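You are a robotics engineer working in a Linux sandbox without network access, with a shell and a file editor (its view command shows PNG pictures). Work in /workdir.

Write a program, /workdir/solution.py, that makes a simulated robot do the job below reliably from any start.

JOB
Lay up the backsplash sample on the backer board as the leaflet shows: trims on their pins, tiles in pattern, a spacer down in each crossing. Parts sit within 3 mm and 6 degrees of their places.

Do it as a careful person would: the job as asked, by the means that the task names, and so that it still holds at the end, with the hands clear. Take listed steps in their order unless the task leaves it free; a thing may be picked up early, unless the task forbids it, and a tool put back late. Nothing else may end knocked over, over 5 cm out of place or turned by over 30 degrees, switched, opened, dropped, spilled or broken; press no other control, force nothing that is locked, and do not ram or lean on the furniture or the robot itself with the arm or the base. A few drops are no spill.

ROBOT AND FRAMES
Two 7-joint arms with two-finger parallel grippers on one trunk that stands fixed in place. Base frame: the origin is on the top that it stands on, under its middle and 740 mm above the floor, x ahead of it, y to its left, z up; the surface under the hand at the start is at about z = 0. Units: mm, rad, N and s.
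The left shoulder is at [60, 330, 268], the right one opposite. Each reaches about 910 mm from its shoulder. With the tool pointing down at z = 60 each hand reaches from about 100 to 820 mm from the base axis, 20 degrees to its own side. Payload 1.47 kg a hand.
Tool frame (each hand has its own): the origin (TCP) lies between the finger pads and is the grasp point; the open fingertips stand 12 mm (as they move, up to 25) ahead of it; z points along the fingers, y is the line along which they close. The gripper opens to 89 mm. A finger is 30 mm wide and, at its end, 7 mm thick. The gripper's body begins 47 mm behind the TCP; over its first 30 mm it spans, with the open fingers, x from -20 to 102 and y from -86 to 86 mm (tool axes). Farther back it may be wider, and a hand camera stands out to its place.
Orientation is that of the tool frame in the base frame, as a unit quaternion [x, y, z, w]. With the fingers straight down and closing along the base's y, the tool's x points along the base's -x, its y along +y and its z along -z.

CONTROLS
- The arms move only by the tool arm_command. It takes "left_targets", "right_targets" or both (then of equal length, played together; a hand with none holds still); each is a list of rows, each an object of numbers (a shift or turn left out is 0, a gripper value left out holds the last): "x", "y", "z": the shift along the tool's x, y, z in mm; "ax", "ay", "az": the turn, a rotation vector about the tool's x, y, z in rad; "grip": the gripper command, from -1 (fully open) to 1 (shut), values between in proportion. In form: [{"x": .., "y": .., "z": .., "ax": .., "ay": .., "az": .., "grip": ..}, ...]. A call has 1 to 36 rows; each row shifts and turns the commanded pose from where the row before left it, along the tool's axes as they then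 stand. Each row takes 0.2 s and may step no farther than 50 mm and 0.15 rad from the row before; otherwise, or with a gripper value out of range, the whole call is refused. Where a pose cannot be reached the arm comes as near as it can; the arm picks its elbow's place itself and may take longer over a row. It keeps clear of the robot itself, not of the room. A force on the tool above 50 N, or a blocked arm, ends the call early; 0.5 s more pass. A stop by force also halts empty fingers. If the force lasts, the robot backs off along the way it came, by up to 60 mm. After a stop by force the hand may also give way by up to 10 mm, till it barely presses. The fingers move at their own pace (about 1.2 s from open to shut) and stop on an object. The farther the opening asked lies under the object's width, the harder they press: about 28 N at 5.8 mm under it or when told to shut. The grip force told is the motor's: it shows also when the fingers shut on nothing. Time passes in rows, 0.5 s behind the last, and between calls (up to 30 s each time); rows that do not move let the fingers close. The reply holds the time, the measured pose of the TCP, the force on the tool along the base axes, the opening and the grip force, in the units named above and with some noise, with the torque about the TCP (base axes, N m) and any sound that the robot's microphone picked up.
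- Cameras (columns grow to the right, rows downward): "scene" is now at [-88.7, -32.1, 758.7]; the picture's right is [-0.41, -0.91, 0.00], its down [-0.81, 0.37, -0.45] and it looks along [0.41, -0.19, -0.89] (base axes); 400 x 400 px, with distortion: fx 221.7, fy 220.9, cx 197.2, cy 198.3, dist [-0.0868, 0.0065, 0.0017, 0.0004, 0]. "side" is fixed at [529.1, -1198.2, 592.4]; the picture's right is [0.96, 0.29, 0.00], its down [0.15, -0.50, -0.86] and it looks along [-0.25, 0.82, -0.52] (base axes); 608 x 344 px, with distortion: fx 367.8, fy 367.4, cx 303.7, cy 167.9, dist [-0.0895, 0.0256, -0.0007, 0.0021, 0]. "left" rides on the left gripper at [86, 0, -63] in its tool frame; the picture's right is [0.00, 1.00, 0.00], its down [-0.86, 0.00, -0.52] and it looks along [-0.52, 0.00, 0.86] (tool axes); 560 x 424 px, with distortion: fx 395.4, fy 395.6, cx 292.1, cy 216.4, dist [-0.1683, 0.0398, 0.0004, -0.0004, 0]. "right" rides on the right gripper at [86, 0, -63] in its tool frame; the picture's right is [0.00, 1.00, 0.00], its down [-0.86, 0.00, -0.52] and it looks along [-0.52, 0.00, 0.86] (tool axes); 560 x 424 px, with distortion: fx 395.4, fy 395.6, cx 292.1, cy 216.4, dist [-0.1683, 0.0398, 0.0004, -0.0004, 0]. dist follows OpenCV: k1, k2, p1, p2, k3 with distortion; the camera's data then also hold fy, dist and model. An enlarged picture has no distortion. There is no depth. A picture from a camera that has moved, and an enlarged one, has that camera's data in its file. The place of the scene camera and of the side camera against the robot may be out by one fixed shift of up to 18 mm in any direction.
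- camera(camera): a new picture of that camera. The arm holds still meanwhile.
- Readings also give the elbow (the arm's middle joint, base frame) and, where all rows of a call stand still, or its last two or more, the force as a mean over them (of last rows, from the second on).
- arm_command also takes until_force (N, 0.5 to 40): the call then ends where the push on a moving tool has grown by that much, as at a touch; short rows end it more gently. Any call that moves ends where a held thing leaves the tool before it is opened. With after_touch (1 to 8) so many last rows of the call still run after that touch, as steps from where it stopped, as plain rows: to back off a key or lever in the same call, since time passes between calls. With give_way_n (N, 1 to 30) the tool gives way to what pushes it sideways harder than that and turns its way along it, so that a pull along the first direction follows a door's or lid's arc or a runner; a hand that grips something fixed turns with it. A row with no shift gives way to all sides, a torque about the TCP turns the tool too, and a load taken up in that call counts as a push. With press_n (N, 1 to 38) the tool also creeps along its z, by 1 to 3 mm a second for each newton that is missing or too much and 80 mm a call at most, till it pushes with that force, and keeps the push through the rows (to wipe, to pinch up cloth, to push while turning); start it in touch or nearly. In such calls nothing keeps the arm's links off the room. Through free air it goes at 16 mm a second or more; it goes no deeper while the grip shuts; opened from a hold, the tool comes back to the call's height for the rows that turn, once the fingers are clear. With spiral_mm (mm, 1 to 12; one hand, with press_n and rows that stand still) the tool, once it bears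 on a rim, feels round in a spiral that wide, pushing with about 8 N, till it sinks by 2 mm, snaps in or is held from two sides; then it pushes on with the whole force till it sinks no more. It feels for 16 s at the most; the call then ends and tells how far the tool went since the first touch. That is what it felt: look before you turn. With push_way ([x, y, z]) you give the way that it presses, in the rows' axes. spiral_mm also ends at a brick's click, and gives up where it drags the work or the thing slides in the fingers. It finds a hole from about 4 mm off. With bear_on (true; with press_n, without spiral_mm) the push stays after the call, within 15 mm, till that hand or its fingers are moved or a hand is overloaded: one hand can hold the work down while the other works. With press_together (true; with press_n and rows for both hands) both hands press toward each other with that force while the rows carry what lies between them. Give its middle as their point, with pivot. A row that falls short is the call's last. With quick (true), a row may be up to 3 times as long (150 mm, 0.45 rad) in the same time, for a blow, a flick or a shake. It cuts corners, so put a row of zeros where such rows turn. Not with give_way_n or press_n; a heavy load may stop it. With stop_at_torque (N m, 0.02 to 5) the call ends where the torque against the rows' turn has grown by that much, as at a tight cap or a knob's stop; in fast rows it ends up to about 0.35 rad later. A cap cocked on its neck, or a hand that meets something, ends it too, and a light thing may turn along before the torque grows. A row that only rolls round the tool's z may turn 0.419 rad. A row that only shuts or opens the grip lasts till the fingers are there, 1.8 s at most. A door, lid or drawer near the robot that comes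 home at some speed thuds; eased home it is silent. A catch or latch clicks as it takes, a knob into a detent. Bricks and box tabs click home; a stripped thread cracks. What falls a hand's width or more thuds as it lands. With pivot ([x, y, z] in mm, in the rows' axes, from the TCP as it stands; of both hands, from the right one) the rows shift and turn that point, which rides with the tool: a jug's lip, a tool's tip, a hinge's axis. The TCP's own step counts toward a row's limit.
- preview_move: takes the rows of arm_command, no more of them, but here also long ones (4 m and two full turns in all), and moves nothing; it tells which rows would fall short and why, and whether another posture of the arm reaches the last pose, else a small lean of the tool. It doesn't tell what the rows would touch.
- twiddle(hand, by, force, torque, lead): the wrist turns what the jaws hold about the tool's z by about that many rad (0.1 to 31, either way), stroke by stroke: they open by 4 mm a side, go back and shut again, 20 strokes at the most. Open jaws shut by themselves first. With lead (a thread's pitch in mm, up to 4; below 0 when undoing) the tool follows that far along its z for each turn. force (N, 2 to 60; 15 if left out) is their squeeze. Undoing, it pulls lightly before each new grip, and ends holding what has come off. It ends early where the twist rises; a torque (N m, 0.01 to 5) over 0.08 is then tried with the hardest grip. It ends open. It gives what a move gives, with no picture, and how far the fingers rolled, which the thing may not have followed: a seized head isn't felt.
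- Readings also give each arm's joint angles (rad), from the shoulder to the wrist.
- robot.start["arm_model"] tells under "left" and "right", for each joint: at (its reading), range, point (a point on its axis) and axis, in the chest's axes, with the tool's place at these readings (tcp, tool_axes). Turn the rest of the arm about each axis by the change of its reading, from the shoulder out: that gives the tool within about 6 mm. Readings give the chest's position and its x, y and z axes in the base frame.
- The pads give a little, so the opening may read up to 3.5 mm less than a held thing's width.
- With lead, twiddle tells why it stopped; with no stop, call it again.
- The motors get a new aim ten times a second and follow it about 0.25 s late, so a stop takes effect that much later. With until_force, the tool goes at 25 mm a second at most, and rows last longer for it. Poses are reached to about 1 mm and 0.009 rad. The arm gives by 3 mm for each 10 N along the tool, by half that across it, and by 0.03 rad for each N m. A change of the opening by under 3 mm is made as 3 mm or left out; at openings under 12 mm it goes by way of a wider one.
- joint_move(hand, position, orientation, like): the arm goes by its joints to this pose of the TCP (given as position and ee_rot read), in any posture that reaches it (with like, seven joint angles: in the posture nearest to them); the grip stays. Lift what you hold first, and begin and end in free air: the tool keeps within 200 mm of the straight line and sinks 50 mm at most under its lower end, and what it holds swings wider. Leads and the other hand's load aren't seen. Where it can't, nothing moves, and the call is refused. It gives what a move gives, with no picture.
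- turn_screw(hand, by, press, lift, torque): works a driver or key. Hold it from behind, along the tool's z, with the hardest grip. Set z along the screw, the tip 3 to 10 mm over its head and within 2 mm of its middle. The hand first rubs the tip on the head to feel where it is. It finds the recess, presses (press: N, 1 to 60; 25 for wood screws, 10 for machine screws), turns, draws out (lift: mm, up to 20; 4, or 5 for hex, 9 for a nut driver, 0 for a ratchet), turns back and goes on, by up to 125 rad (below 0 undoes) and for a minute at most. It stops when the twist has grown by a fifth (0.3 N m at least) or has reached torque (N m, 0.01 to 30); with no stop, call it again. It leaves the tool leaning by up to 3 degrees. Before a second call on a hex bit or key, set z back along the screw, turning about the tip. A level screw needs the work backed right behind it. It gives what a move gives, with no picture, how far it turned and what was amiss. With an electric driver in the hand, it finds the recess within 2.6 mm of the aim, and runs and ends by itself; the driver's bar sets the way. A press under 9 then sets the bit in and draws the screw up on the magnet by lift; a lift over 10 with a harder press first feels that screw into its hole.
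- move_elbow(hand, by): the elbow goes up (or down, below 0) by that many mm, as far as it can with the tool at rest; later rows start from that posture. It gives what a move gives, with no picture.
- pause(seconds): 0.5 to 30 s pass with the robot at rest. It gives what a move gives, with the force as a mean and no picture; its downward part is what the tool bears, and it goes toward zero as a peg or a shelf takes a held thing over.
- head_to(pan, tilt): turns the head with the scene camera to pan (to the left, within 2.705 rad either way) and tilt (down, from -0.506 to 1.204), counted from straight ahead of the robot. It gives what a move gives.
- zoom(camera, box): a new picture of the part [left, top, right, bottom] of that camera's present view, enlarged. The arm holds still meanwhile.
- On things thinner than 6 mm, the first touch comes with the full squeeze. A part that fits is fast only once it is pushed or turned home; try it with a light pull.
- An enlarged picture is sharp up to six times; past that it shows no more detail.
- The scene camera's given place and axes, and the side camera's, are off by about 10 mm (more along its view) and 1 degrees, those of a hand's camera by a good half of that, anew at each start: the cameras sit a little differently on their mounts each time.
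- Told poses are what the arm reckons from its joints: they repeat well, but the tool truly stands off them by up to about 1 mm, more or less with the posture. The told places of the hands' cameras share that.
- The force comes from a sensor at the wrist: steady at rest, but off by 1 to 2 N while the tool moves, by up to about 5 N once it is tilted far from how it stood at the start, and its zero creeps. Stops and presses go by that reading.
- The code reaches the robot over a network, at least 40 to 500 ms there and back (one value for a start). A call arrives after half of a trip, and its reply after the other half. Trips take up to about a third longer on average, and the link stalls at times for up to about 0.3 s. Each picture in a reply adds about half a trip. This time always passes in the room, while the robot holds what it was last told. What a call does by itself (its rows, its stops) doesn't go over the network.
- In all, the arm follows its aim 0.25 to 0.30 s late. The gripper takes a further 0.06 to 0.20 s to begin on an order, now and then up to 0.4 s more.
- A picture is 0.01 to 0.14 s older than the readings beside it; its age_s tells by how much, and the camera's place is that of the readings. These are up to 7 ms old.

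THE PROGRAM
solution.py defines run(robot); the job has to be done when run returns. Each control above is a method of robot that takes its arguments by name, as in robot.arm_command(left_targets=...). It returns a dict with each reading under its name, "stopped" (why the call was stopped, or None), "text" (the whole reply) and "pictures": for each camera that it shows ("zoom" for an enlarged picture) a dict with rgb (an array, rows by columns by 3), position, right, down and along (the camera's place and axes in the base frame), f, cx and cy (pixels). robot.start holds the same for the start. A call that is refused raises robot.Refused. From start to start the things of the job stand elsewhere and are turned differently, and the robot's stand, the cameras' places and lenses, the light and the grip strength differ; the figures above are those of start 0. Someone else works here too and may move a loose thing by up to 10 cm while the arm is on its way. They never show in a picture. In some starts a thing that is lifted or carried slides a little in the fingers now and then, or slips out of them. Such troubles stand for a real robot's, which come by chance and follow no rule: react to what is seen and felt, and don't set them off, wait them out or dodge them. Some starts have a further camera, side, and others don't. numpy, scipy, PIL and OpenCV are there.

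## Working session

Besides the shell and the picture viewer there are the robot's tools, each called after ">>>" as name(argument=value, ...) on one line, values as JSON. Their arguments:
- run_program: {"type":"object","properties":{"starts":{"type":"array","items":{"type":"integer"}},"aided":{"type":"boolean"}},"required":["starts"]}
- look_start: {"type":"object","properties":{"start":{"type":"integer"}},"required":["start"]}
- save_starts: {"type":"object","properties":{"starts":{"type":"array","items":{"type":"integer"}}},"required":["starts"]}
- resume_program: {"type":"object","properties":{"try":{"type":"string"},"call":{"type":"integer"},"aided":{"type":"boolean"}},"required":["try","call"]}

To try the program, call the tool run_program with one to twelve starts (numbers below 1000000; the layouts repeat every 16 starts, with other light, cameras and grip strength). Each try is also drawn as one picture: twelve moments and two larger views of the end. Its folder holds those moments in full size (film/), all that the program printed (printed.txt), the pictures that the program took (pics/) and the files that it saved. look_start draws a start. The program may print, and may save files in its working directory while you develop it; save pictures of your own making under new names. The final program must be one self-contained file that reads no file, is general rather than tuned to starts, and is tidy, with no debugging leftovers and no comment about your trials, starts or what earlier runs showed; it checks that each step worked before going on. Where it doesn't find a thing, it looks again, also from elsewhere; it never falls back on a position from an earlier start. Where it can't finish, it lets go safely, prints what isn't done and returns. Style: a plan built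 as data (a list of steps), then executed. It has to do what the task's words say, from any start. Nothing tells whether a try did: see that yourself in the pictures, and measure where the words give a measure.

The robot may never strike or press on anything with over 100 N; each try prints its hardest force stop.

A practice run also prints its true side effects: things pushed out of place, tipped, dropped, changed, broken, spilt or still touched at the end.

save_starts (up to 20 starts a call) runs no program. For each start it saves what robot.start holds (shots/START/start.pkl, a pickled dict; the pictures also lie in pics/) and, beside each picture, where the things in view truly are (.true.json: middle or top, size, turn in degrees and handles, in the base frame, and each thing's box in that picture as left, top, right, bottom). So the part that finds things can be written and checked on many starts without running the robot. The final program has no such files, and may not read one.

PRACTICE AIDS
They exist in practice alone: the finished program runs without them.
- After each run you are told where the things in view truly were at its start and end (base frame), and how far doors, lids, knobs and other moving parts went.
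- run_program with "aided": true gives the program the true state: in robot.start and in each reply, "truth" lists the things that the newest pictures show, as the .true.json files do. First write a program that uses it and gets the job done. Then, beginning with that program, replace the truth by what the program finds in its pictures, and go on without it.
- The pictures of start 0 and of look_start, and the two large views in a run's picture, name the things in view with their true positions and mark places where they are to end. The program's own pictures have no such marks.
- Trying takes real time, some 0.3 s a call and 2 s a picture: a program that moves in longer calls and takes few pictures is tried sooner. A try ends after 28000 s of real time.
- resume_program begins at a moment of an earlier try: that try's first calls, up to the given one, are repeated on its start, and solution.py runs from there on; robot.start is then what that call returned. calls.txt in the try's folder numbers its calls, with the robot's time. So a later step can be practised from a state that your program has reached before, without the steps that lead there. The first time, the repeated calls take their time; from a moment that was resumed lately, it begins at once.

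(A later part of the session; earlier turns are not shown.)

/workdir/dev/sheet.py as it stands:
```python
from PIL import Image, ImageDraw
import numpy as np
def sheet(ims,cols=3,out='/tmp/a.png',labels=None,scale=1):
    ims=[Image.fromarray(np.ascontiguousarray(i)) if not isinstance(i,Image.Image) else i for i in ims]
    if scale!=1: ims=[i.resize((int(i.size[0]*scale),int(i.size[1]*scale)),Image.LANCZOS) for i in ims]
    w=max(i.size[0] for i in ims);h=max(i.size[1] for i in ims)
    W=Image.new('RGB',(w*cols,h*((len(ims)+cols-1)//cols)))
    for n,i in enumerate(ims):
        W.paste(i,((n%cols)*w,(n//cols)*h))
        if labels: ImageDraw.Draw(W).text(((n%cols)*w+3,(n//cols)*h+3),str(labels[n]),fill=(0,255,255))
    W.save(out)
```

```bash
cd /workdir; cat src/p6_bench.py; cat dev/hook.py dev/build.py dev/only_survey.py dev/util.py
```

```text
# ---------------------------------------------------------------------------- knowing the bench

SURVEY_HEIGHT = 290.0
ON_TABLE = spread(8, 8, 0.5, 0.2, 0.2, 8)


class Bench(Mover):
    """Finds the board, the leaflet and the loose parts, and keeps track of them."""

    def __init__(self, robot):
        super().__init__(robot)
        self.board = None
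        self.leaflet = None
        self.loose = []
        self.laid = {}              # step: its part's pose in the board's frame
        self.viewpoints = []
        self.cells = None           # points all over the bench round the board
        self.is_table = None        # at which of them the table's wood has been seen

    def low_things(self, but=None):
        solids = [part.solid for part in self.loose if part is not but]
        return solids + self.board_solids(self.board) if self.board is not None else solids

    def board_solids(self, board):
        laid = [step.kind.body.at(board @ at) for step, at in self.laid.items()]
        return [SLAB.at(board), BATTEN.at(board), *laid]

    def screens(self):
        """The tall things that stand in the way of a view."""
        solids = [*HEAD_POST, *(arm.column_shape for arm in self.arms)]
        return solids if self.leaflet is None else [*solids, LEAFLET_SHAPE.at(self.leaflet)]

    # Choosing views.

    def look_at(self, points, height, weights=None, arm=None, yaw=None):
        """Take a picture, from a place not used before, that shows as many of the points as can be."""
        weights = np.ones(len(points)) if weights is None else weights
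        points, weights = points[weights > 0], weights[weights > 0]
        yaws = np.arange(12) * PI / 6 if yaw is None else yaw + np.array([-0.6, -0.3, 0, 0.3, 0.6])
        lows, highs = points.min(axis=0) - 250, points.max(axis=0) + 250
        places = lattice(*(np.arange(lows[k], highs[k], height / 6 + 10) for k in (0, 1)), yaws)
        radii = [norm(places[:, :2] - each.base) for each in ([arm] if arm else self.arms)]
        places = places[np.any([(radius > 230) & (radius < 740 - height / 3.3) for radius in radii], axis=0)]
        places = places[places[:, 0] > -80]
        for used_by, used in self.viewpoints:
            if arm in (None, used_by) and abs(used[2, 3] - height) < 40:
                places = places[(norm(places[:, :2] - used[:2, 3]) > 70)
                                | (np.abs(wrap(places[:, 2] - heading(used))) > 0.7)]
        ahead = np.stack([np.cos(places[:, 2]), np.sin(places[:, 2])], axis=1)
        aside, eyes, drop = ahead[:, ::-1] * (-1, 1), places[:, :2] + 86 * ahead, height + 64
        back = ((eyes * ahead).sum(axis=1)[:, None] - ahead @ points[:, :2].T) / drop
        side = np.abs((eyes * aside).sum(axis=1)[:, None] - aside @ points[:, :2].T) / drop
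        worth = np.clip(np.minimum(np.minimum(back * 10, (1 - back) * 6), (0.58 + 0.3 * back - side) * 6), 0, 1)
        routes = []
        for k in np.argsort(worth @ weights)[::-1][:250]:
            hidden = np.any([solid.hides((*eyes[k], drop), points) for solid in self.screens()], axis=0)
            tool = pose(*places[k, :2], height, places[k, 2]) @ FINGERS_DOWN
            routes.append(Route([tool], WIDEST, -(worth[k] * ~hidden) @ weights, arm))
        best = min((route.cost for route in routes), default=0)
        route = self.enter([replace(route, cost=-12 * route.cost / best) for route in routes if route.cost < 0])
        if route is None:
            return None
        self.viewpoints.append((route.arm, route.stops[0]))
        return route.arm.picture()

    def sweep(self, points, height, weights=None, most=16):
        """Pictures from one place after another till all the points have been seen."""
        weights = np.ones(len(points)) if weights is None else weights.copy()
        for _ in range(most):
            picture = self.look_at(points, height, weights) if weights.max() > 0.05 else None
            if picture is None:
                return
            yield picture
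            shown = [picture.shows(points + shift, self.screens()) & (norm(points - picture.eye) < 1.5 * picture.eye[2])
                     for shift in lattice((-25, 25), (-25, 25), (0,))]
            weights *= np.where(np.all(shown, axis=0), 0, np.where(np.any(shown, axis=0), 0.3, 0.93))

    # The board.

    def spot_board(self, picture):
        """The board's rough pose in a picture and how sure that is."""
        view = TopView(picture, BOARD_TOP, 5, self.screens())
        grey = has_hue(view.tones, ((-0.14, 0.11), (-0.14, 0.13))) & view.valid
        seeds = cv2.blur((grey | ~view.valid).astype(np.float32), (31, 31)) > (0.0 if self.laid else 0.8)
        seeds &= cv2.blur(grey.astype(np.float32), (61, 61)) > 0.1
        found = view.scan(BOARD_PROBES, NOT_WOOD, seeds, np.arange(0, 2 * PI, 0.05), 0.45)
        return found[0] if found else (None, 0)

    def board_points(self, board):
        return apply(board, lattice(np.linspace(-215, 215, 11), np.linspace(-145, 145, 7), (BOARD_TOP,)))

    def find_board(self):
        front = lattice(np.arange(100, 701, 50), np.arange(-600, 601, 50), (0,))
        weights = np.exp(-(norm(front - (330, 0, 0)) / 500) ** 2)
        for picture in itertools.chain(self.sweep(front, SAFE_HEIGHT, weights), self.sweep(front, SAFE_HEIGHT)):
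            board, sureness = self.spot_board(picture)
            for _ in range(2):
                if board is not None and sureness < 0.8:
                    picture = self.look_at(self.board_points(board), SAFE_HEIGHT)
                    board, sureness = self.spot_board(picture) if picture else (None, 0)
            if sureness > 0.72:
                self.board = board
                return
        raise Setback("the board was not found")

    def fit_board(self, picture, guess, spreads, reach, covers=()):
        """Fit the board together with the parts that are laid on it."""
        bodies, sketch = self.board_solids(np.eye(4)), BOARD_SKETCH
        for body in bodies[2:]:
            sketch = sketch[body.distance(sketch[:, 0]) > 4.5]
        sketch = np.concatenate([sketch] + [placed_sketch(at, laid.kind.model.sketch)
                                            for laid, at in self.laid.items() if laid.kind is not SPACER])
        solids = [*self.screens(), *(solid.grown(3) for solid in (*covers, *(p.solid for p in self.loose)))]
        return picture.fit(Model(sketch, bodies), guess, spreads, reach, solids, pivot=picture.tool)

    def calibrate(self, arm, views):
        """Work out from pictures of the board how the hand's camera sits, and where the board is."""
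        def errors(change):
            board = self.board @ pose(change[6], change[7], 0, change[8])
            return np.concatenate([picture.errors(match, board, picture.told @ twist(own) @ twist(change[:6]))
                                   for (picture, match), own in zip(views, change[9:].reshape(-1, 6))])

        spreads = np.concatenate([spread(6, 6, 8, 0.6, 0.6, 0.6), (15, 15, 0.05),
                                  *[spread(0.5, 0.5, 0.5, 0.08, 0.08, 0.08)] * len(views)])
        change = settle(errors, spreads, 20)
        arm.mount, arm.board = twist(change[:6]), self.board @ pose(change[6], change[7], 0, change[8])

    def learn_camera(self, arm, views, height, yaws):
        """Add views of the board to an arm's calibration.  Gives their pictures."""
        pictures = []
        for yaw in yaws:
            picture = self.look_at(self.board_points(self.board), height, arm=arm, yaw=yaw)
            if picture is None:
                continue
            pictures.append(picture)
            guess = self.board if arm.board is None else arm.board
            loose = spread(8, 8, 6, 0.8, 0.8, 1.5) / (1 if len(views) < 2 else 2)
            fit = self.fit_board(picture, guess, loose, 16 if len(views) < 2 else 8)
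            if fit.hits < 40 or fit.support < 0.35:
                continue
            face = apply(fit.at, lattice(np.linspace(-170, 170, 25), np.linspace(-80, 100, 13), (BOARD_TOP,)))
            face = face[picture.shows(face, self.screens())]
            if not views and len(face):
                arm.grey = arm.grey + np.median(picture.tones(face), axis=0)
            views.append((picture, fit.match))
            self.calibrate(arm, views)
        return pictures

    def register(self, picture, covers=()):
        """The board's pose as this very picture shows it."""
        fit = self.fit_board(picture, picture.arm.board, spread(1, 1, 0.7, 0.2, 0.2, 0.3), 2.5, covers)
        if fit.support < 0.4 and fit.match.in_view > 25:
            raise Setback("the board is not where it was")
        return fit.at

    # The leaflet.

    def find_leaflet(self, pictures):
        """Find the card's lower edge behind the board; from then on the hands may go low."""
        behind = apply(self.board, lattice(np.arange(-340, 341, 40), (170, 210, 250), (0,)))
        yaws = heading(self.board) + np.arange(-0.4, 0.41, 0.02)
        more = (self.look_at(behind, SAFE_HEIGHT, arm=pictures[0].arm) for _ in range(8))
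        fits = []
        for picture in filter(None, itertools.chain(pictures, more)):
            view = TopView(picture, 3, 4, self.screens())
            local = apply(inverse(self.board), view.points)
            seeds = (np.abs(local[..., 0]) < 260) & (np.abs(local[..., 1] - 250) < 110)
            for guess, _ in view.scan(LEAFLET_PROBES, NOT_WOOD, seeds, yaws, 0.5)[:1]:
                fit = picture.fit(CARD_MODEL, guess, spread(10, 5, 0.3, 0.1, 0.1, 2), 14, self.screens())
                corners = picture.shows(apply(fit.at, lattice((-225, 225), (0,), (0,))), self.screens())
                fits.append((fit.hits * (1 + corners.sum()), fit.at))
                behind = apply(fit.at, lattice(np.linspace(-260, 260, 9), (-30, 30), (0,)))
            if fits and fits[-1][0] > 150:
                break
        if not fits:
            raise Setback("the leaflet was not found")
        self.leaflet, self.floor = max(fits, key=lambda entry: entry[0])[1], 0.5
        self.tall += [CARD.at(self.leaflet), CARD_FOOT.at(self.leaflet)]

    # The loose parts.

    def measure(self, picture, kind, guess, reach, solids):
        """Fit a loose part near a guess.  Gives its pose, or None if it is not there."""
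        turns = np.arange(0, PI / 2, PI / 10) if kind is SPACER and picture.eye[2] < 220 else (0,)
        fit = picture.best_fit(kind.model, [guess @ pose(yaw=turn) for turn in turns], ON_TABLE, reach, solids)
        half = kind.body.half
        face = apply(fit.at, lattice(np.linspace(-0.85, 0.85, 9) * half[0], np.linspace(-0.5, 0.5, 3) * half[1],
                                     (kind.height - 14 * (kind is SPACER),)))
        face = face[picture.shows(face, solids)]
        if fit.hits < 18 or fit.support < 0.55 or len(face) < 12:
            return None
        if has_hue(picture.tones(face), kind.hue).mean() < (0.6 if kind is WHITE else 0.25):
            return None
        return level(at_height(fit.at, guess[2, 3]))

    def note(self, picture):
        """Bring the list of loose parts up to date with a picture."""
        screens = self.screens()
        solids = [*screens, *self.board_solids(self.board)]
        view = TopView(picture, 10, 2.0, screens)
        local = apply(inverse(self.board), self.cells)
        self.is_table |= picture.shows(self.cells, solids) & has_hue(picture.tones(self.cells), WOOD_HUE)
        found = []
        for kind in KINDS:
            for guess in view.guesses(kind):
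                x, y = apply(inverse(self.board), guess[:3, 3])[:2]
                if not (local[:, 0].min() < x < local[:, 0].max() and local[:, 1].min() < y < local[:, 1].max()):
                    continue
                if any(apart(guess, self.board @ at) < 18 for at in self.laid.values()):
                    continue
                at = self.measure(picture, kind, guess, 7, solids)
                if at is not None and all(apart(at, part.at) > 14 for part in found):
                    found.append(Part(kind, at, norm(at[:3, 3] - picture.eye)))
        for part in list(self.loose):
            fresh = [each for each in found if apart(each.at, part.at) < 20 and each.kind.width == part.kind.width]
            if fresh:
                self.merge(part, fresh[0])
                found.remove(fresh[0])
            elif self.in_plain_view(picture, part, solids):
                self.loose.remove(part)
        self.loose += found

    @staticmethod
    def merge(part, fresh):
        closer = fresh.seen_from < 1.15 * part.seen_from
        if fresh.kind is GREEN or fresh.seen_from < 220:        # a glint can make green look white from afar
            part.kind = fresh.kind
        if closer or apart(fresh.at, part.at) > 5:
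            turn = wrap(heading(fresh.at) - heading(part.at), part.kind.symmetry)
            part.at = pose(*fresh.at[:3, 3], heading(part.at) + turn)
            part.seen_from = fresh.seen_from

    @staticmethod
    def in_plain_view(picture, part, solids):
        x, y = part.kind.body.half[:2]
        points = apply(part.at, lattice(np.linspace(-x, x, 7), (-y, y), (part.kind.height,)))
        near = norm(part.at[:3, 3] - picture.eye) < max(1.1 * part.seen_from, 230)
        return near and picture.shows(points, solids).mean() > 0.8

    def lacking(self):
        needed = [step.kind for step in PLAN if step not in self.laid]
        have = [part.kind for part in self.loose]
        return [kind for kind in KINDS if have.count(kind) < needed.count(kind)]

    def search(self, near=None):
        """Look over the bench, first round a place if one is given, till no part is lacking."""
        free = np.min([solid.distance(self.cells) for solid in (*self.screens(), SLAB.at(self.board))], axis=0) > 0
        weights = free * np.exp(-(norm(self.cells - self.board[:3, 3]) / 550) ** 2)
        sweeps = [self.sweep(self.cells, height, weights) for height in (SURVEY_HEIGHT, 0.7 * SURVEY_HEIGHT)]
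        if near is not None:
            around = lattice(np.arange(-120, 121, 30), np.arange(-120, 121, 30), (0,))
            sweeps.insert(0, self.sweep(around[norm(around) < 125] + (*near[:2], 0), 200, most=3))
        pictures = itertools.chain(*sweeps)
        while self.lacking():
            picture = next(pictures, None)
            if picture is None:
                return
            self.note(picture)

    def survey(self):
        for arm in self.arms:
            arm.follow([at_height(arm.aim, SAFE_HEIGHT)])
        for arm in sorted(self.arms, key=lambda each: -abs(each.polar(each.tool)[1])):
            self.park(arm)
        self.find_board()
        self.cells = apply(self.board, lattice(np.arange(-600, 601, 40), np.arange(-440, 441, 40), (0,)))
        self.is_table = np.zeros(len(self.cells), bool)
        pictures = []
        for arm in sorted(self.arms, key=lambda each: each.polar(self.board)[0]):
            views, outward = [], arm.polar(self.board)[1]
            pictures += self.learn_camera(arm, views, SAFE_HEIGHT, outward + np.array([-1.6, 1.6]))
            if self.leaflet is None:
                self.board = self.board if arm.board is None else arm.board
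                self.find_leaflet(list(pictures))
            pictures += self.learn_camera(arm, views, 160, outward + np.array([2.4, 0.8, -0.8, -2.4]))
            if arm.board is None:
                raise Setback(f"the {arm.side} camera could not be calibrated")
        for picture in pictures:
            self.note(picture)
        self.search()




# ---- development hooks (not part of the final program)
import pickle as _pickle, time as _time, traceback as _tb, functools as _ft
np.set_printoptions(precision=2, suppress=True, linewidth=220)
_LOG = open('log.txt', 'w', buffering=1)
_S = dict(t=0, n=0, job=None, calls=0)
def _log(*a):
    print(f"[{_S['t']:6.1f} c{_S['calls']}]", *a, file=_LOG)
def _p(T):
    if T is None: return 'None'
    u = np.degrees(untwist(inverse(level(T)) @ T @ (FINGERS_DOWN if T[2, 2] < 0 else np.eye(4)))[3:5])
    return f"({T[0,3]:.1f},{T[1,3]:.1f},{T[2,3]:.1f} y{np.degrees(heading(T)):.1f}" + (f" tilt{u[0]:.1f},{u[1]:.1f})" if np.abs(u).max() > 0.45 else ")")
class _Robot:
    def __init__(s, r): s._r = r; s.start = r.start; s.Refused = r.Refused
    def __getattr__(s, name):
        f = getattr(s._r, name)
        def call(**kw):
            _S['calls'] += 1
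            try: r = f(**kw)
            except s.Refused as e:
                _log('REFUSED', name, str(e)[:250]); raise
            _S['t'] = r.get('t', _S['t'])
            if name == 'preview_move':
                if 'fall short' in r['text']: _log('PREVIEW', r['text'][:400].replace('\n', ' '))
            elif name in ('camera', 'zoom'): _S['last'] = r
            else:
                h = kw.get('hand') or ('left' if 'left_targets' in kw else 'right')
                T = frame_of(r[h + '_position'], Rotation.from_quat(r[h + '_ee_rot']).as_matrix().T)
                extra = {k: v for k, v in kw.items() if k in ('until_force', 'press_n', 'spiral_mm')}
                if name == 'joint_move': extra = 'dq %.2f' % np.abs(np.array(kw['like']) - r[h + '_joint angles']).max()
                snd = [l for l in r['text'].split('\n') if any(w in l.lower() for w in ('sound', 'thud', 'click', 'crack', 'heard'))]
                _log('   .', name[:5], h[0], len(kw.get(h + '_targets', [])), _p(T), 'w', r[h + '_width'], 'F', r[h + '_ft_force'], 'q', np.round(r[h + '_joint angles'], 2).tolist(), extra or '', ('STOP ' + str(r['stopped'])) if r['stopped'] else '', snd or '')
            return r
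        return call
def _wrap(cls, name, show):
    f = getattr(cls, name)
    @_ft.wraps(f)
    def g(self, *a, **k):
        t = _time.process_time()
        r = f(self, *a, **k)
        try:
            m = show(self, r, *a, **k)
            if m is not None: _log(name, m, '[cpu %.2f]' % (_time.process_time() - t))
        except Exception as e: _log(name, 'logfail', repr(e))
        return r
    setattr(cls, name, g)
def _save_picture(arm, pic):
    _S['n'] += 1; pic.n = _S['n']; j = _S['job']
    shot = dict(_S['last']['pictures'][arm.side]); ok, png = cv2.imencode('.png', shot.pop('rgb'))
    state = dict(n=pic.n, t=_S['t'], side=arm.side, shot=shot, png=png, tool=arm.tool, opening=arm.opening, mount=arm.mount, grey=arm.grey, armboard=arm.board, angles=arm.angles,
                 board=j.board, leaflet=j.leaflet, loose=[(p.kind.name, p.at, p.seen_from) for p in j.loose], laid={s.name: a for s, a in j.laid.items()}, truth=_S['last'].get('truth'))
    with open('pics.pkl', 'ab') as f: _pickle.dump(state, f)
    return f"#{pic.n} {arm.side}"
_wrap(Arm, 'picture', _save_picture)
_wrap(Bench, 'spot_board', lambda s, r, pic: f"#{pic.n} {_p(r[0])} {r[1]:.2f}")
_wrap(Bench, 'fit_board', lambda s, r, pic, guess, *a, **k: f"#{pic.n} hits {r.hits}/{r.match.in_view} d {untwist(inverse(pic.tool) @ r.at @ inverse(guess) @ pic.tool) * (1, 1, 1, 57.3, 57.3, 57.3)}")
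_wrap(Bench, 'calibrate', lambda s, r, arm, views: f"{arm.side} {untwist(arm.mount) * (1, 1, 1, 57.3, 57.3, 57.3)} board {_p(arm.board)} res {[round(float(np.median(np.abs(p.errors(m, arm.board)))), 2) for p, m in views]}")
_wrap(Bench, 'find_leaflet', lambda s, r, pics: _p(inverse(s.board) @ s.leaflet))
_wrap(Bench, 'note', lambda s, r, pic: f"#{pic.n} " + ' '.join(f"{k.name[:5]}:{sum(p.kind is k for p in s.loose)}" for k in KINDS))
_wrap(Bench, 'survey', lambda s, r: '\n' + '\n'.join(f"        {p.kind.name} {_p(p.at)} from {p.seen_from:.0f}" for p in s.loose))
_wrap(Mover, 'enter', lambda s, r, routes: f"{len(routes)} routes -> " + (f"{r.arm.side} cost {r.cost:.1f} " + ' '.join(_p(t) for t in r.stops) if r else 'NONE'))
_wrap(Mover, 'travel', lambda s, r, arm, q, goal: None if r else f"FAILED {arm.side} {_p(goal)} {q}")
_init = Bench.__init__
def _init2(self, robot):
    _S['job'] = self; _init(self, robot)
Bench.__init__ = _init2
_sb = Setback.__init__
def _sb2(self, *a):
    _sb(self, *a); _log('SETBACK', *a)
Setback.__init__ = _sb2
import glob,sys
src=''.join(open(f).read() for f in sorted(glob.glob('/workdir/src/p*.py')))
open('/workdir/main.py','w').write(src)
if len(sys.argv)>1 and sys.argv[1]=='final': open('/workdir/solution.py','w').write(src)
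elif len(sys.argv)>1: open('/workdir/solution.py','w').write(src+''.join(open(f'/workdir/dev/{h}.py').read() for h in sys.argv[1:]))
def run(robot):
    b = Bench(_Robot(robot))
    try: b.survey()
    except Exception: _log(_tb.format_exc()); print(_tb.format_exc()[-600:])
    print(_S['t'], _S['n'], [k.name for k in b.lacking()], len(b.loose), 'cpu %.0f' % _time.process_time())
import sys,pickle,time,json,glob; sys.path[:0]=['/workdir','/workdir/dev']
from main import *
import main
from sheet import sheet
np.set_printoptions(precision=2,suppress=True,linewidth=220)
def P(T):
    if T is None: return 'None'
    return f"({T[0,3]:.1f},{T[1,3]:.1f},{T[2,3]:.1f} y{np.degrees(heading(T)):.1f})"
class FakeRobot:
    def __init__(s,n): s.start=pickle.load(open(f'/workdir/shots/{n}/start.pkl','rb'))
def draw(pic,items,scale=1.0,base=None):
    im=cv2.resize(pic.rgb,None,fx=scale,fy=scale,interpolation=cv2.INTER_CUBIC) if base is None else base
    for it,col in items:
        if isinstance(it,Solid):
            sk=outline(it,(0,0,0),2); f=np.einsum('nfk,nk->nf',sk[:,2:4],pic.eye-sk[:,0])>0
            px=pic.pixels(sk[f[:,0]!=f[:,1],0])
        elif isinstance(it,Fit):
            for p in it.match.pixels: cv2.circle(im,tuple(np.rint(((p+.5)*scale-.5)*4).astype(int)),3,(255,255,0),-1,cv2.LINE_AA,2)
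            px=pic.pixels(apply(it.at,it.match.points))
        else: px=pic.pixels(it)
        for p in px: cv2.circle(im,tuple(np.rint(((p+.5)*scale-.5)*4).astype(int)),3,col,-1,cv2.LINE_AA,2)
    return im
def load(run):
    d=glob.glob(f'/workdir/runs/{run}*')[0] if not run.startswith('/') else run
    out=[]
    with open(d+'/pics.pkl','rb') as f:
        while True:
            try: out.append(pickle.load(f))
            except (EOFError,pickle.UnpicklingError): break
    return out
def restore(s,cls=None,calib=None):
    b=(cls or getattr(main,'Job',Bench))(FakeRobot(0))
    arm=b.arms[s['side']=='right']
    c=calib or s
    arm.tool,arm.opening,arm.mount,arm.grey,arm.board=s['tool'],s['opening'],c['mount'],c['grey'],c['armboard']
    arm.aim=arm.tool; arm.angles=s['angles']
    b.board,b.leaflet=c['board'],c['leaflet']
    if b.leaflet is not None: b.tall+=[CARD.at(b.leaflet),CARD_FOOT.at(b.leaflet)]; b.floor=0.5
    if b.board is not None:
        b.cells=apply(b.board,lattice(np.arange(-600,601,40),np.arange(-440,441,40),(0,))); b.is_table=np.zeros(len(b.cells),bool)
    K={k.name:k for k in KINDS}; S={t.name:t for t in PLAN}
    b.loose=[Part(K[n],at,d) for n,at,d in s['loose']]; b.laid={S[n]:at for n,at in s['laid'].items()}
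    pic=Picture(dict(s['shot'],rgb=cv2.imdecode(s['png'],1)),arm); pic.n=s['n']
    return b,pic
```

```bash
cd /workdir; ls runs/008_start100 runs/008_start100/film runs/006_start0 runs/006_start0/film; ls runs/*.png 2>/dev/null; ls pics | head; ls shots; cat runs/008_start100/log.txt | cut -c1-220 | tail -70
```

```text
runs/006_start0:
calls.txt
film
film.png
log.pkl
pics
printed.txt
solution.py

runs/006_start0/film:
00_0s.png
01_12s.png
02_42s.png
03_53s.png
04_67s.png
05_78s.png
06_99s.png
07_111s.png
08_127s.png
09_141s.png
10_168s.png
11_182s.png

runs/008_start100:
calls.txt
film
film.png
log.txt
pics
pics.pkl
printed.txt
solution.py

runs/008_start100/film:
00_0s.png
01_11s.png
02_29s.png
03_42s.png
04_55s.png
05_74s.png
06_86s.png
07_108s.png
08_129s.png
09_147s.png
10_180s.png
11_191s.png
0
1
10
11
12
13
14
15
2
3
4
5
6
7
8
9
[ 138.8 c76] travel FAILED right (-143.8,-275.6,290.0 y150.0) [ 2.88 -0.97 -0.    2.59  0.    1.52  0.26] [cpu 0.10]
[ 138.8 c76] travel FAILED right (-143.8,-159.0,290.0 y150.0) [ 2.44 -0.75 -0.    2.49  0.    1.4  -0.18] [cpu 0.09]
[ 138.8 c76] travel FAILED right (-143.8,-159.0,290.0 y120.0) [ 2.44 -0.75 -0.    2.49  0.    1.4   0.35] [cpu 0.10]
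[ 138.8 c76] travel FAILED right (-202.1,-217.3,290.0 y150.0) [ 2.74 -0.67 -0.    2.45  0.    1.37  0.12] [cpu 0.10]
[ 138.8 c76] travel FAILED right (-143.8,-217.3,290.0 y120.0) [ 2.64 -0.88 -0.    2.55  0.    1.47  0.54] [cpu 0.10]
[ 138.8 c76] travel FAILED right (-85.5,-159.0,290.0 y150.0) [ 2.28 -0.91 -0.    2.57  0.    1.48 -0.34] [cpu 0.08]
[ 138.8 c76] travel FAILED right (-143.8,-275.6,290.0 y180.0) [ 2.88 -0.97 -0.    2.59  0.    1.52 -0.26] [cpu 0.09]
[ 138.8 c76] enter 232 routes -> NONE [cpu 0.78]
[ 143.8 c77]    . joint r 0 (280.1,33.0,202.7 y89.9) w 88.8 F [0.2, 0.1, -0.2] q [0.97, -0.12, 0.06, 2.25, 0.0, 1.01, -0.55] dq 0.06  
[ 143.8 c77] enter 246 routes -> right cost -12.0 (280.4,32.9,203.0 y90.0) [cpu 0.03]
[ 143.8 c78] picture #24 right [cpu 0.02]
[ 143.8 c78] note #24 green:3 white:5 blue :3 trim:1 space:6 [cpu 0.28]
[ 147.4 c79]    . joint r 0 (456.3,-310.6,204.3 y0.2) w 88.8 F [0.2, 0.3, -0.2] q [0.04, -0.21, 0.01, 2.34, -0.0, 1.02, 0.05] dq 0.02  
[ 150.2 c80]    . joint r 0 (280.6,-623.7,202.8 y-90.2) w 88.8 F [0.3, -0.4, 0.4] q [-0.9, -0.32, -0.02, 2.44, -0.01, 1.02, 0.65] dq 0.03  
[ 150.2 c80] enter 250 routes -> right cost -12.0 (280.4,-624.6,203.0 y-90.0) [cpu 0.02]
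[ 150.2 c81] picture #25 right [cpu 0.02]
[ 150.2 c81] note #25 green:3 white:5 blue :3 trim:1 space:6 [cpu 0.24]
[ 153.1 c82]    . joint r 0 (-69.3,-580.0,203.6 y-180.0) w 88.8 F [0.3, 0.1, 0.2] q [-2.05, -0.65, -0.0, 2.68, 0.0, 1.11, 1.09] dq 0.00  
[ 153.1 c82] enter 222 routes -> right cost -10.3 (-70.3,-580.8,203.0 y180.0) [cpu 0.02]
[ 153.1 c83] picture #26 right [cpu 0.02]
[ 153.1 c83] note #26 green:3 white:5 blue :3 trim:1 space:6 [cpu 0.17]
[ 156.6 c84]    . joint r 0 (188.9,-606.5,262.1 y-106.7) w 88.8 F [0.1, 0.1, 0.2] q [-1.11, -0.59, -0.02, 2.47, -0.01, 1.26, 0.74] dq 0.02  
[ 158.5 c85]    . joint r 0 (374.1,-399.0,322.1 y-33.0) w 88.8 F [0.1, -0.1, -0.1] q [-0.22, -0.54, 0.0, 2.27, -0.0, 1.41, 0.36] dq 0.00  
[ 160.5 c86]    . joint r 0 (311.9,-117.1,379.8 y40.1) w 88.8 F [0.4, -0.2, 0.3] q [0.7, -0.48, 0.0, 2.06, 0.0, 1.56, 0.0] dq 0.00  
[ 164.2 c87]    . joint r 0 (543.3,76.9,202.2 y180.0) w 88.8 F [0.6, -0.2, 0.1] q [0.67, 0.59, 0.05, 1.29, -0.03, 1.26, -2.43] dq 0.05  
[ 164.2 c87] enter 224 routes -> right cost -9.3 (543.4,76.7,203.0 y180.0) [cpu 0.10]
[ 164.2 c88] picture #27 right [cpu 0.02]
[ 164.2 c88] note #27 green:4 white:5 blue :3 trim:1 space:6 [cpu 0.23]
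[ 166.9 c89]    . joint r 0 (404.3,-40.0,259.6 y179.9) w 88.8 F [0.6, -0.2, 0.1] q [0.91, -0.09, -0.2, 2.05, -0.02, 1.18, -2.42] dq 0.12  
[ 169.2 c90]    . joint r 0 (454.9,-306.1,325.2 y73.6 tilt0.7,-1.5) w 88.8 F [0.4, -0.3, 0.1] q [0.22, -0.28, -0.15, 2.05, -0.01, 1.37, -1.21] dq 0.01  
[ 171.4 c91]    . joint r 0 (337.4,-508.6,380.2 y-32.9) w 88.8 F [0.6, -0.3, 0.1] q [-0.56, -0.48, -0.01, 2.06, -0.0, 1.57, 0.01] dq 0.01  
[ 175.2 c92]    . joint r 0 (587.4,-668.2,203.0 y179.9) w 88.8 F [0.9, 0.1, 0.2] q [-0.56, 0.56, -0.02, 1.34, 0.01, 1.24, 2.57] dq 0.02  
[ 175.2 c92] enter 223 routes -> right cost -8.5 (587.2,-668.5,203.0 y180.0) [cpu 0.15]
[ 175.2 c93] picture #28 right [cpu 0.02]
[ 175.2 c93] note #28 green:4 white:5 blue :3 trim:1 space:6 [cpu 0.15]
[ 179.7 c94]    . joint r 0 (337.7,-508.4,379.9 y-32.6) w 88.8 F [0.5, -0.5, 0.1] q [-0.53, -0.48, -0.03, 2.06, -0.01, 1.56, 0.01] dq 0.04  
[ 181.9 c95]    . joint r 0 (308.1,-194.9,296.9 y28.7) w 88.8 F [0.5, 0.3, 0.2] q [0.48, -0.68, 0.01, 2.43, 0.01, 1.39, -0.01] dq 0.02  
[ 184.0 c96]    . joint r 0 (60.6,-99.0,202.9 y90.2) w 88.8 F [0.8, -0.1, -0.3] q [1.53, -0.88, 0.03, 2.8, 0.02, 1.22, -0.03] dq 0.03  
[ 184.0 c96] enter 222 routes -> right cost -9.5 (61.2,-98.6,203.0 y90.0) [cpu 0.13]
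[ 184.0 c97] picture #29 right [cpu 0.02]
[ 184.0 c97] note #29 green:4 white:5 blue :3 trim:1 space:6 [cpu 0.13]
[ 184.0 c97] travel FAILED right (280.4,252.0,203.0 y90.0) [ 1.21  0.55 -0.    1.36  0.    1.23 -0.36] [cpu 0.04]
[ 184.0 c97] travel FAILED right (236.5,252.0,203.0 y90.0) [ 1.28  0.49 -0.    1.45  0.    1.2  -0.29] [cpu 0.03]
[ 186.5 c98]    . joint r 0 (298.4,-135.7,230.6 y90.1) w 88.8 F [0.4, 0.1, 0.0] q [0.66, -0.57, 0.02, 2.55, 0.02, 1.16, -0.91] dq 0.00  
[ 189.2 c99]    . joint r 0 (444.1,-408.6,231.4 y90.2) w 88.8 F [0.7, 0.3, 0.0] q [-0.23, -0.26, 0.02, 2.3, 0.01, 1.1, -1.78] dq 0.01  
[ 191.0 c100]    . joint r 0 (279.2,-756.2,202.7 y90.1) w 88.8 F [0.6, 0.0, -0.1] q [-0.92, 0.06, -0.18, 2.04, 0.02, 1.04, -2.68] dq 0.18  
[ 191.0 c100] enter 238 routes -> right cost -12.0 (280.4,-756.1,203.0 y90.0) [cpu 0.10]
[ 191.0 c101] picture #30 right [cpu 0.02]
[ 191.0 c101] note #30 green:4 white:5 blue :3 trim:2 space:6 [cpu 0.20]
[ 191.0 c101] survey 
        green tile (451.3,-26.8,0.0 y81.1) from 356
        green tile (113.1,-3.8,0.0 y114.2) from 341
        white tile (154.1,-537.9,0.0 y161.2) from 348
        white tile (240.9,-18.1,0.0 y69.7) from 308
        white tile (97.0,-157.9,0.0 y140.8) from 312
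        white tile (169.5,135.4,0.0 y55.2) from 366
        blue liner (254.4,-585.1,0.0 y79.0) from 301
        blue liner (355.7,-580.7,0.0 y91.3) from 310
        spacer (456.2,85.7,0.0 y-14.4) from 271
        spacer (461.0,-292.7,0.0 y8.5) from 324
        spacer (472.7,-400.9,0.0 y0.2) from 281
        spacer (537.0,6.9,0.0 y18.0) from 291
        green tile (335.0,-1.1,0.0 y88.7) from 304
        blue liner (476.9,-620.4,0.0 y111.8) from 345
        spacer (411.0,-529.5,0.0 y6.4) from 352
        spacer (453.0,-530.4,0.0 y1.9) from 368
        white tile (299.6,179.9,0.0 y83.0) from 599
        trim (222.3,-713.2,0.0 y177.1) from 281
        green tile (459.1,181.4,0.0 y36.6) from 291
        trim (260.9,-772.3,0.0 y10.4) from 292 [cpu 14.00]
```

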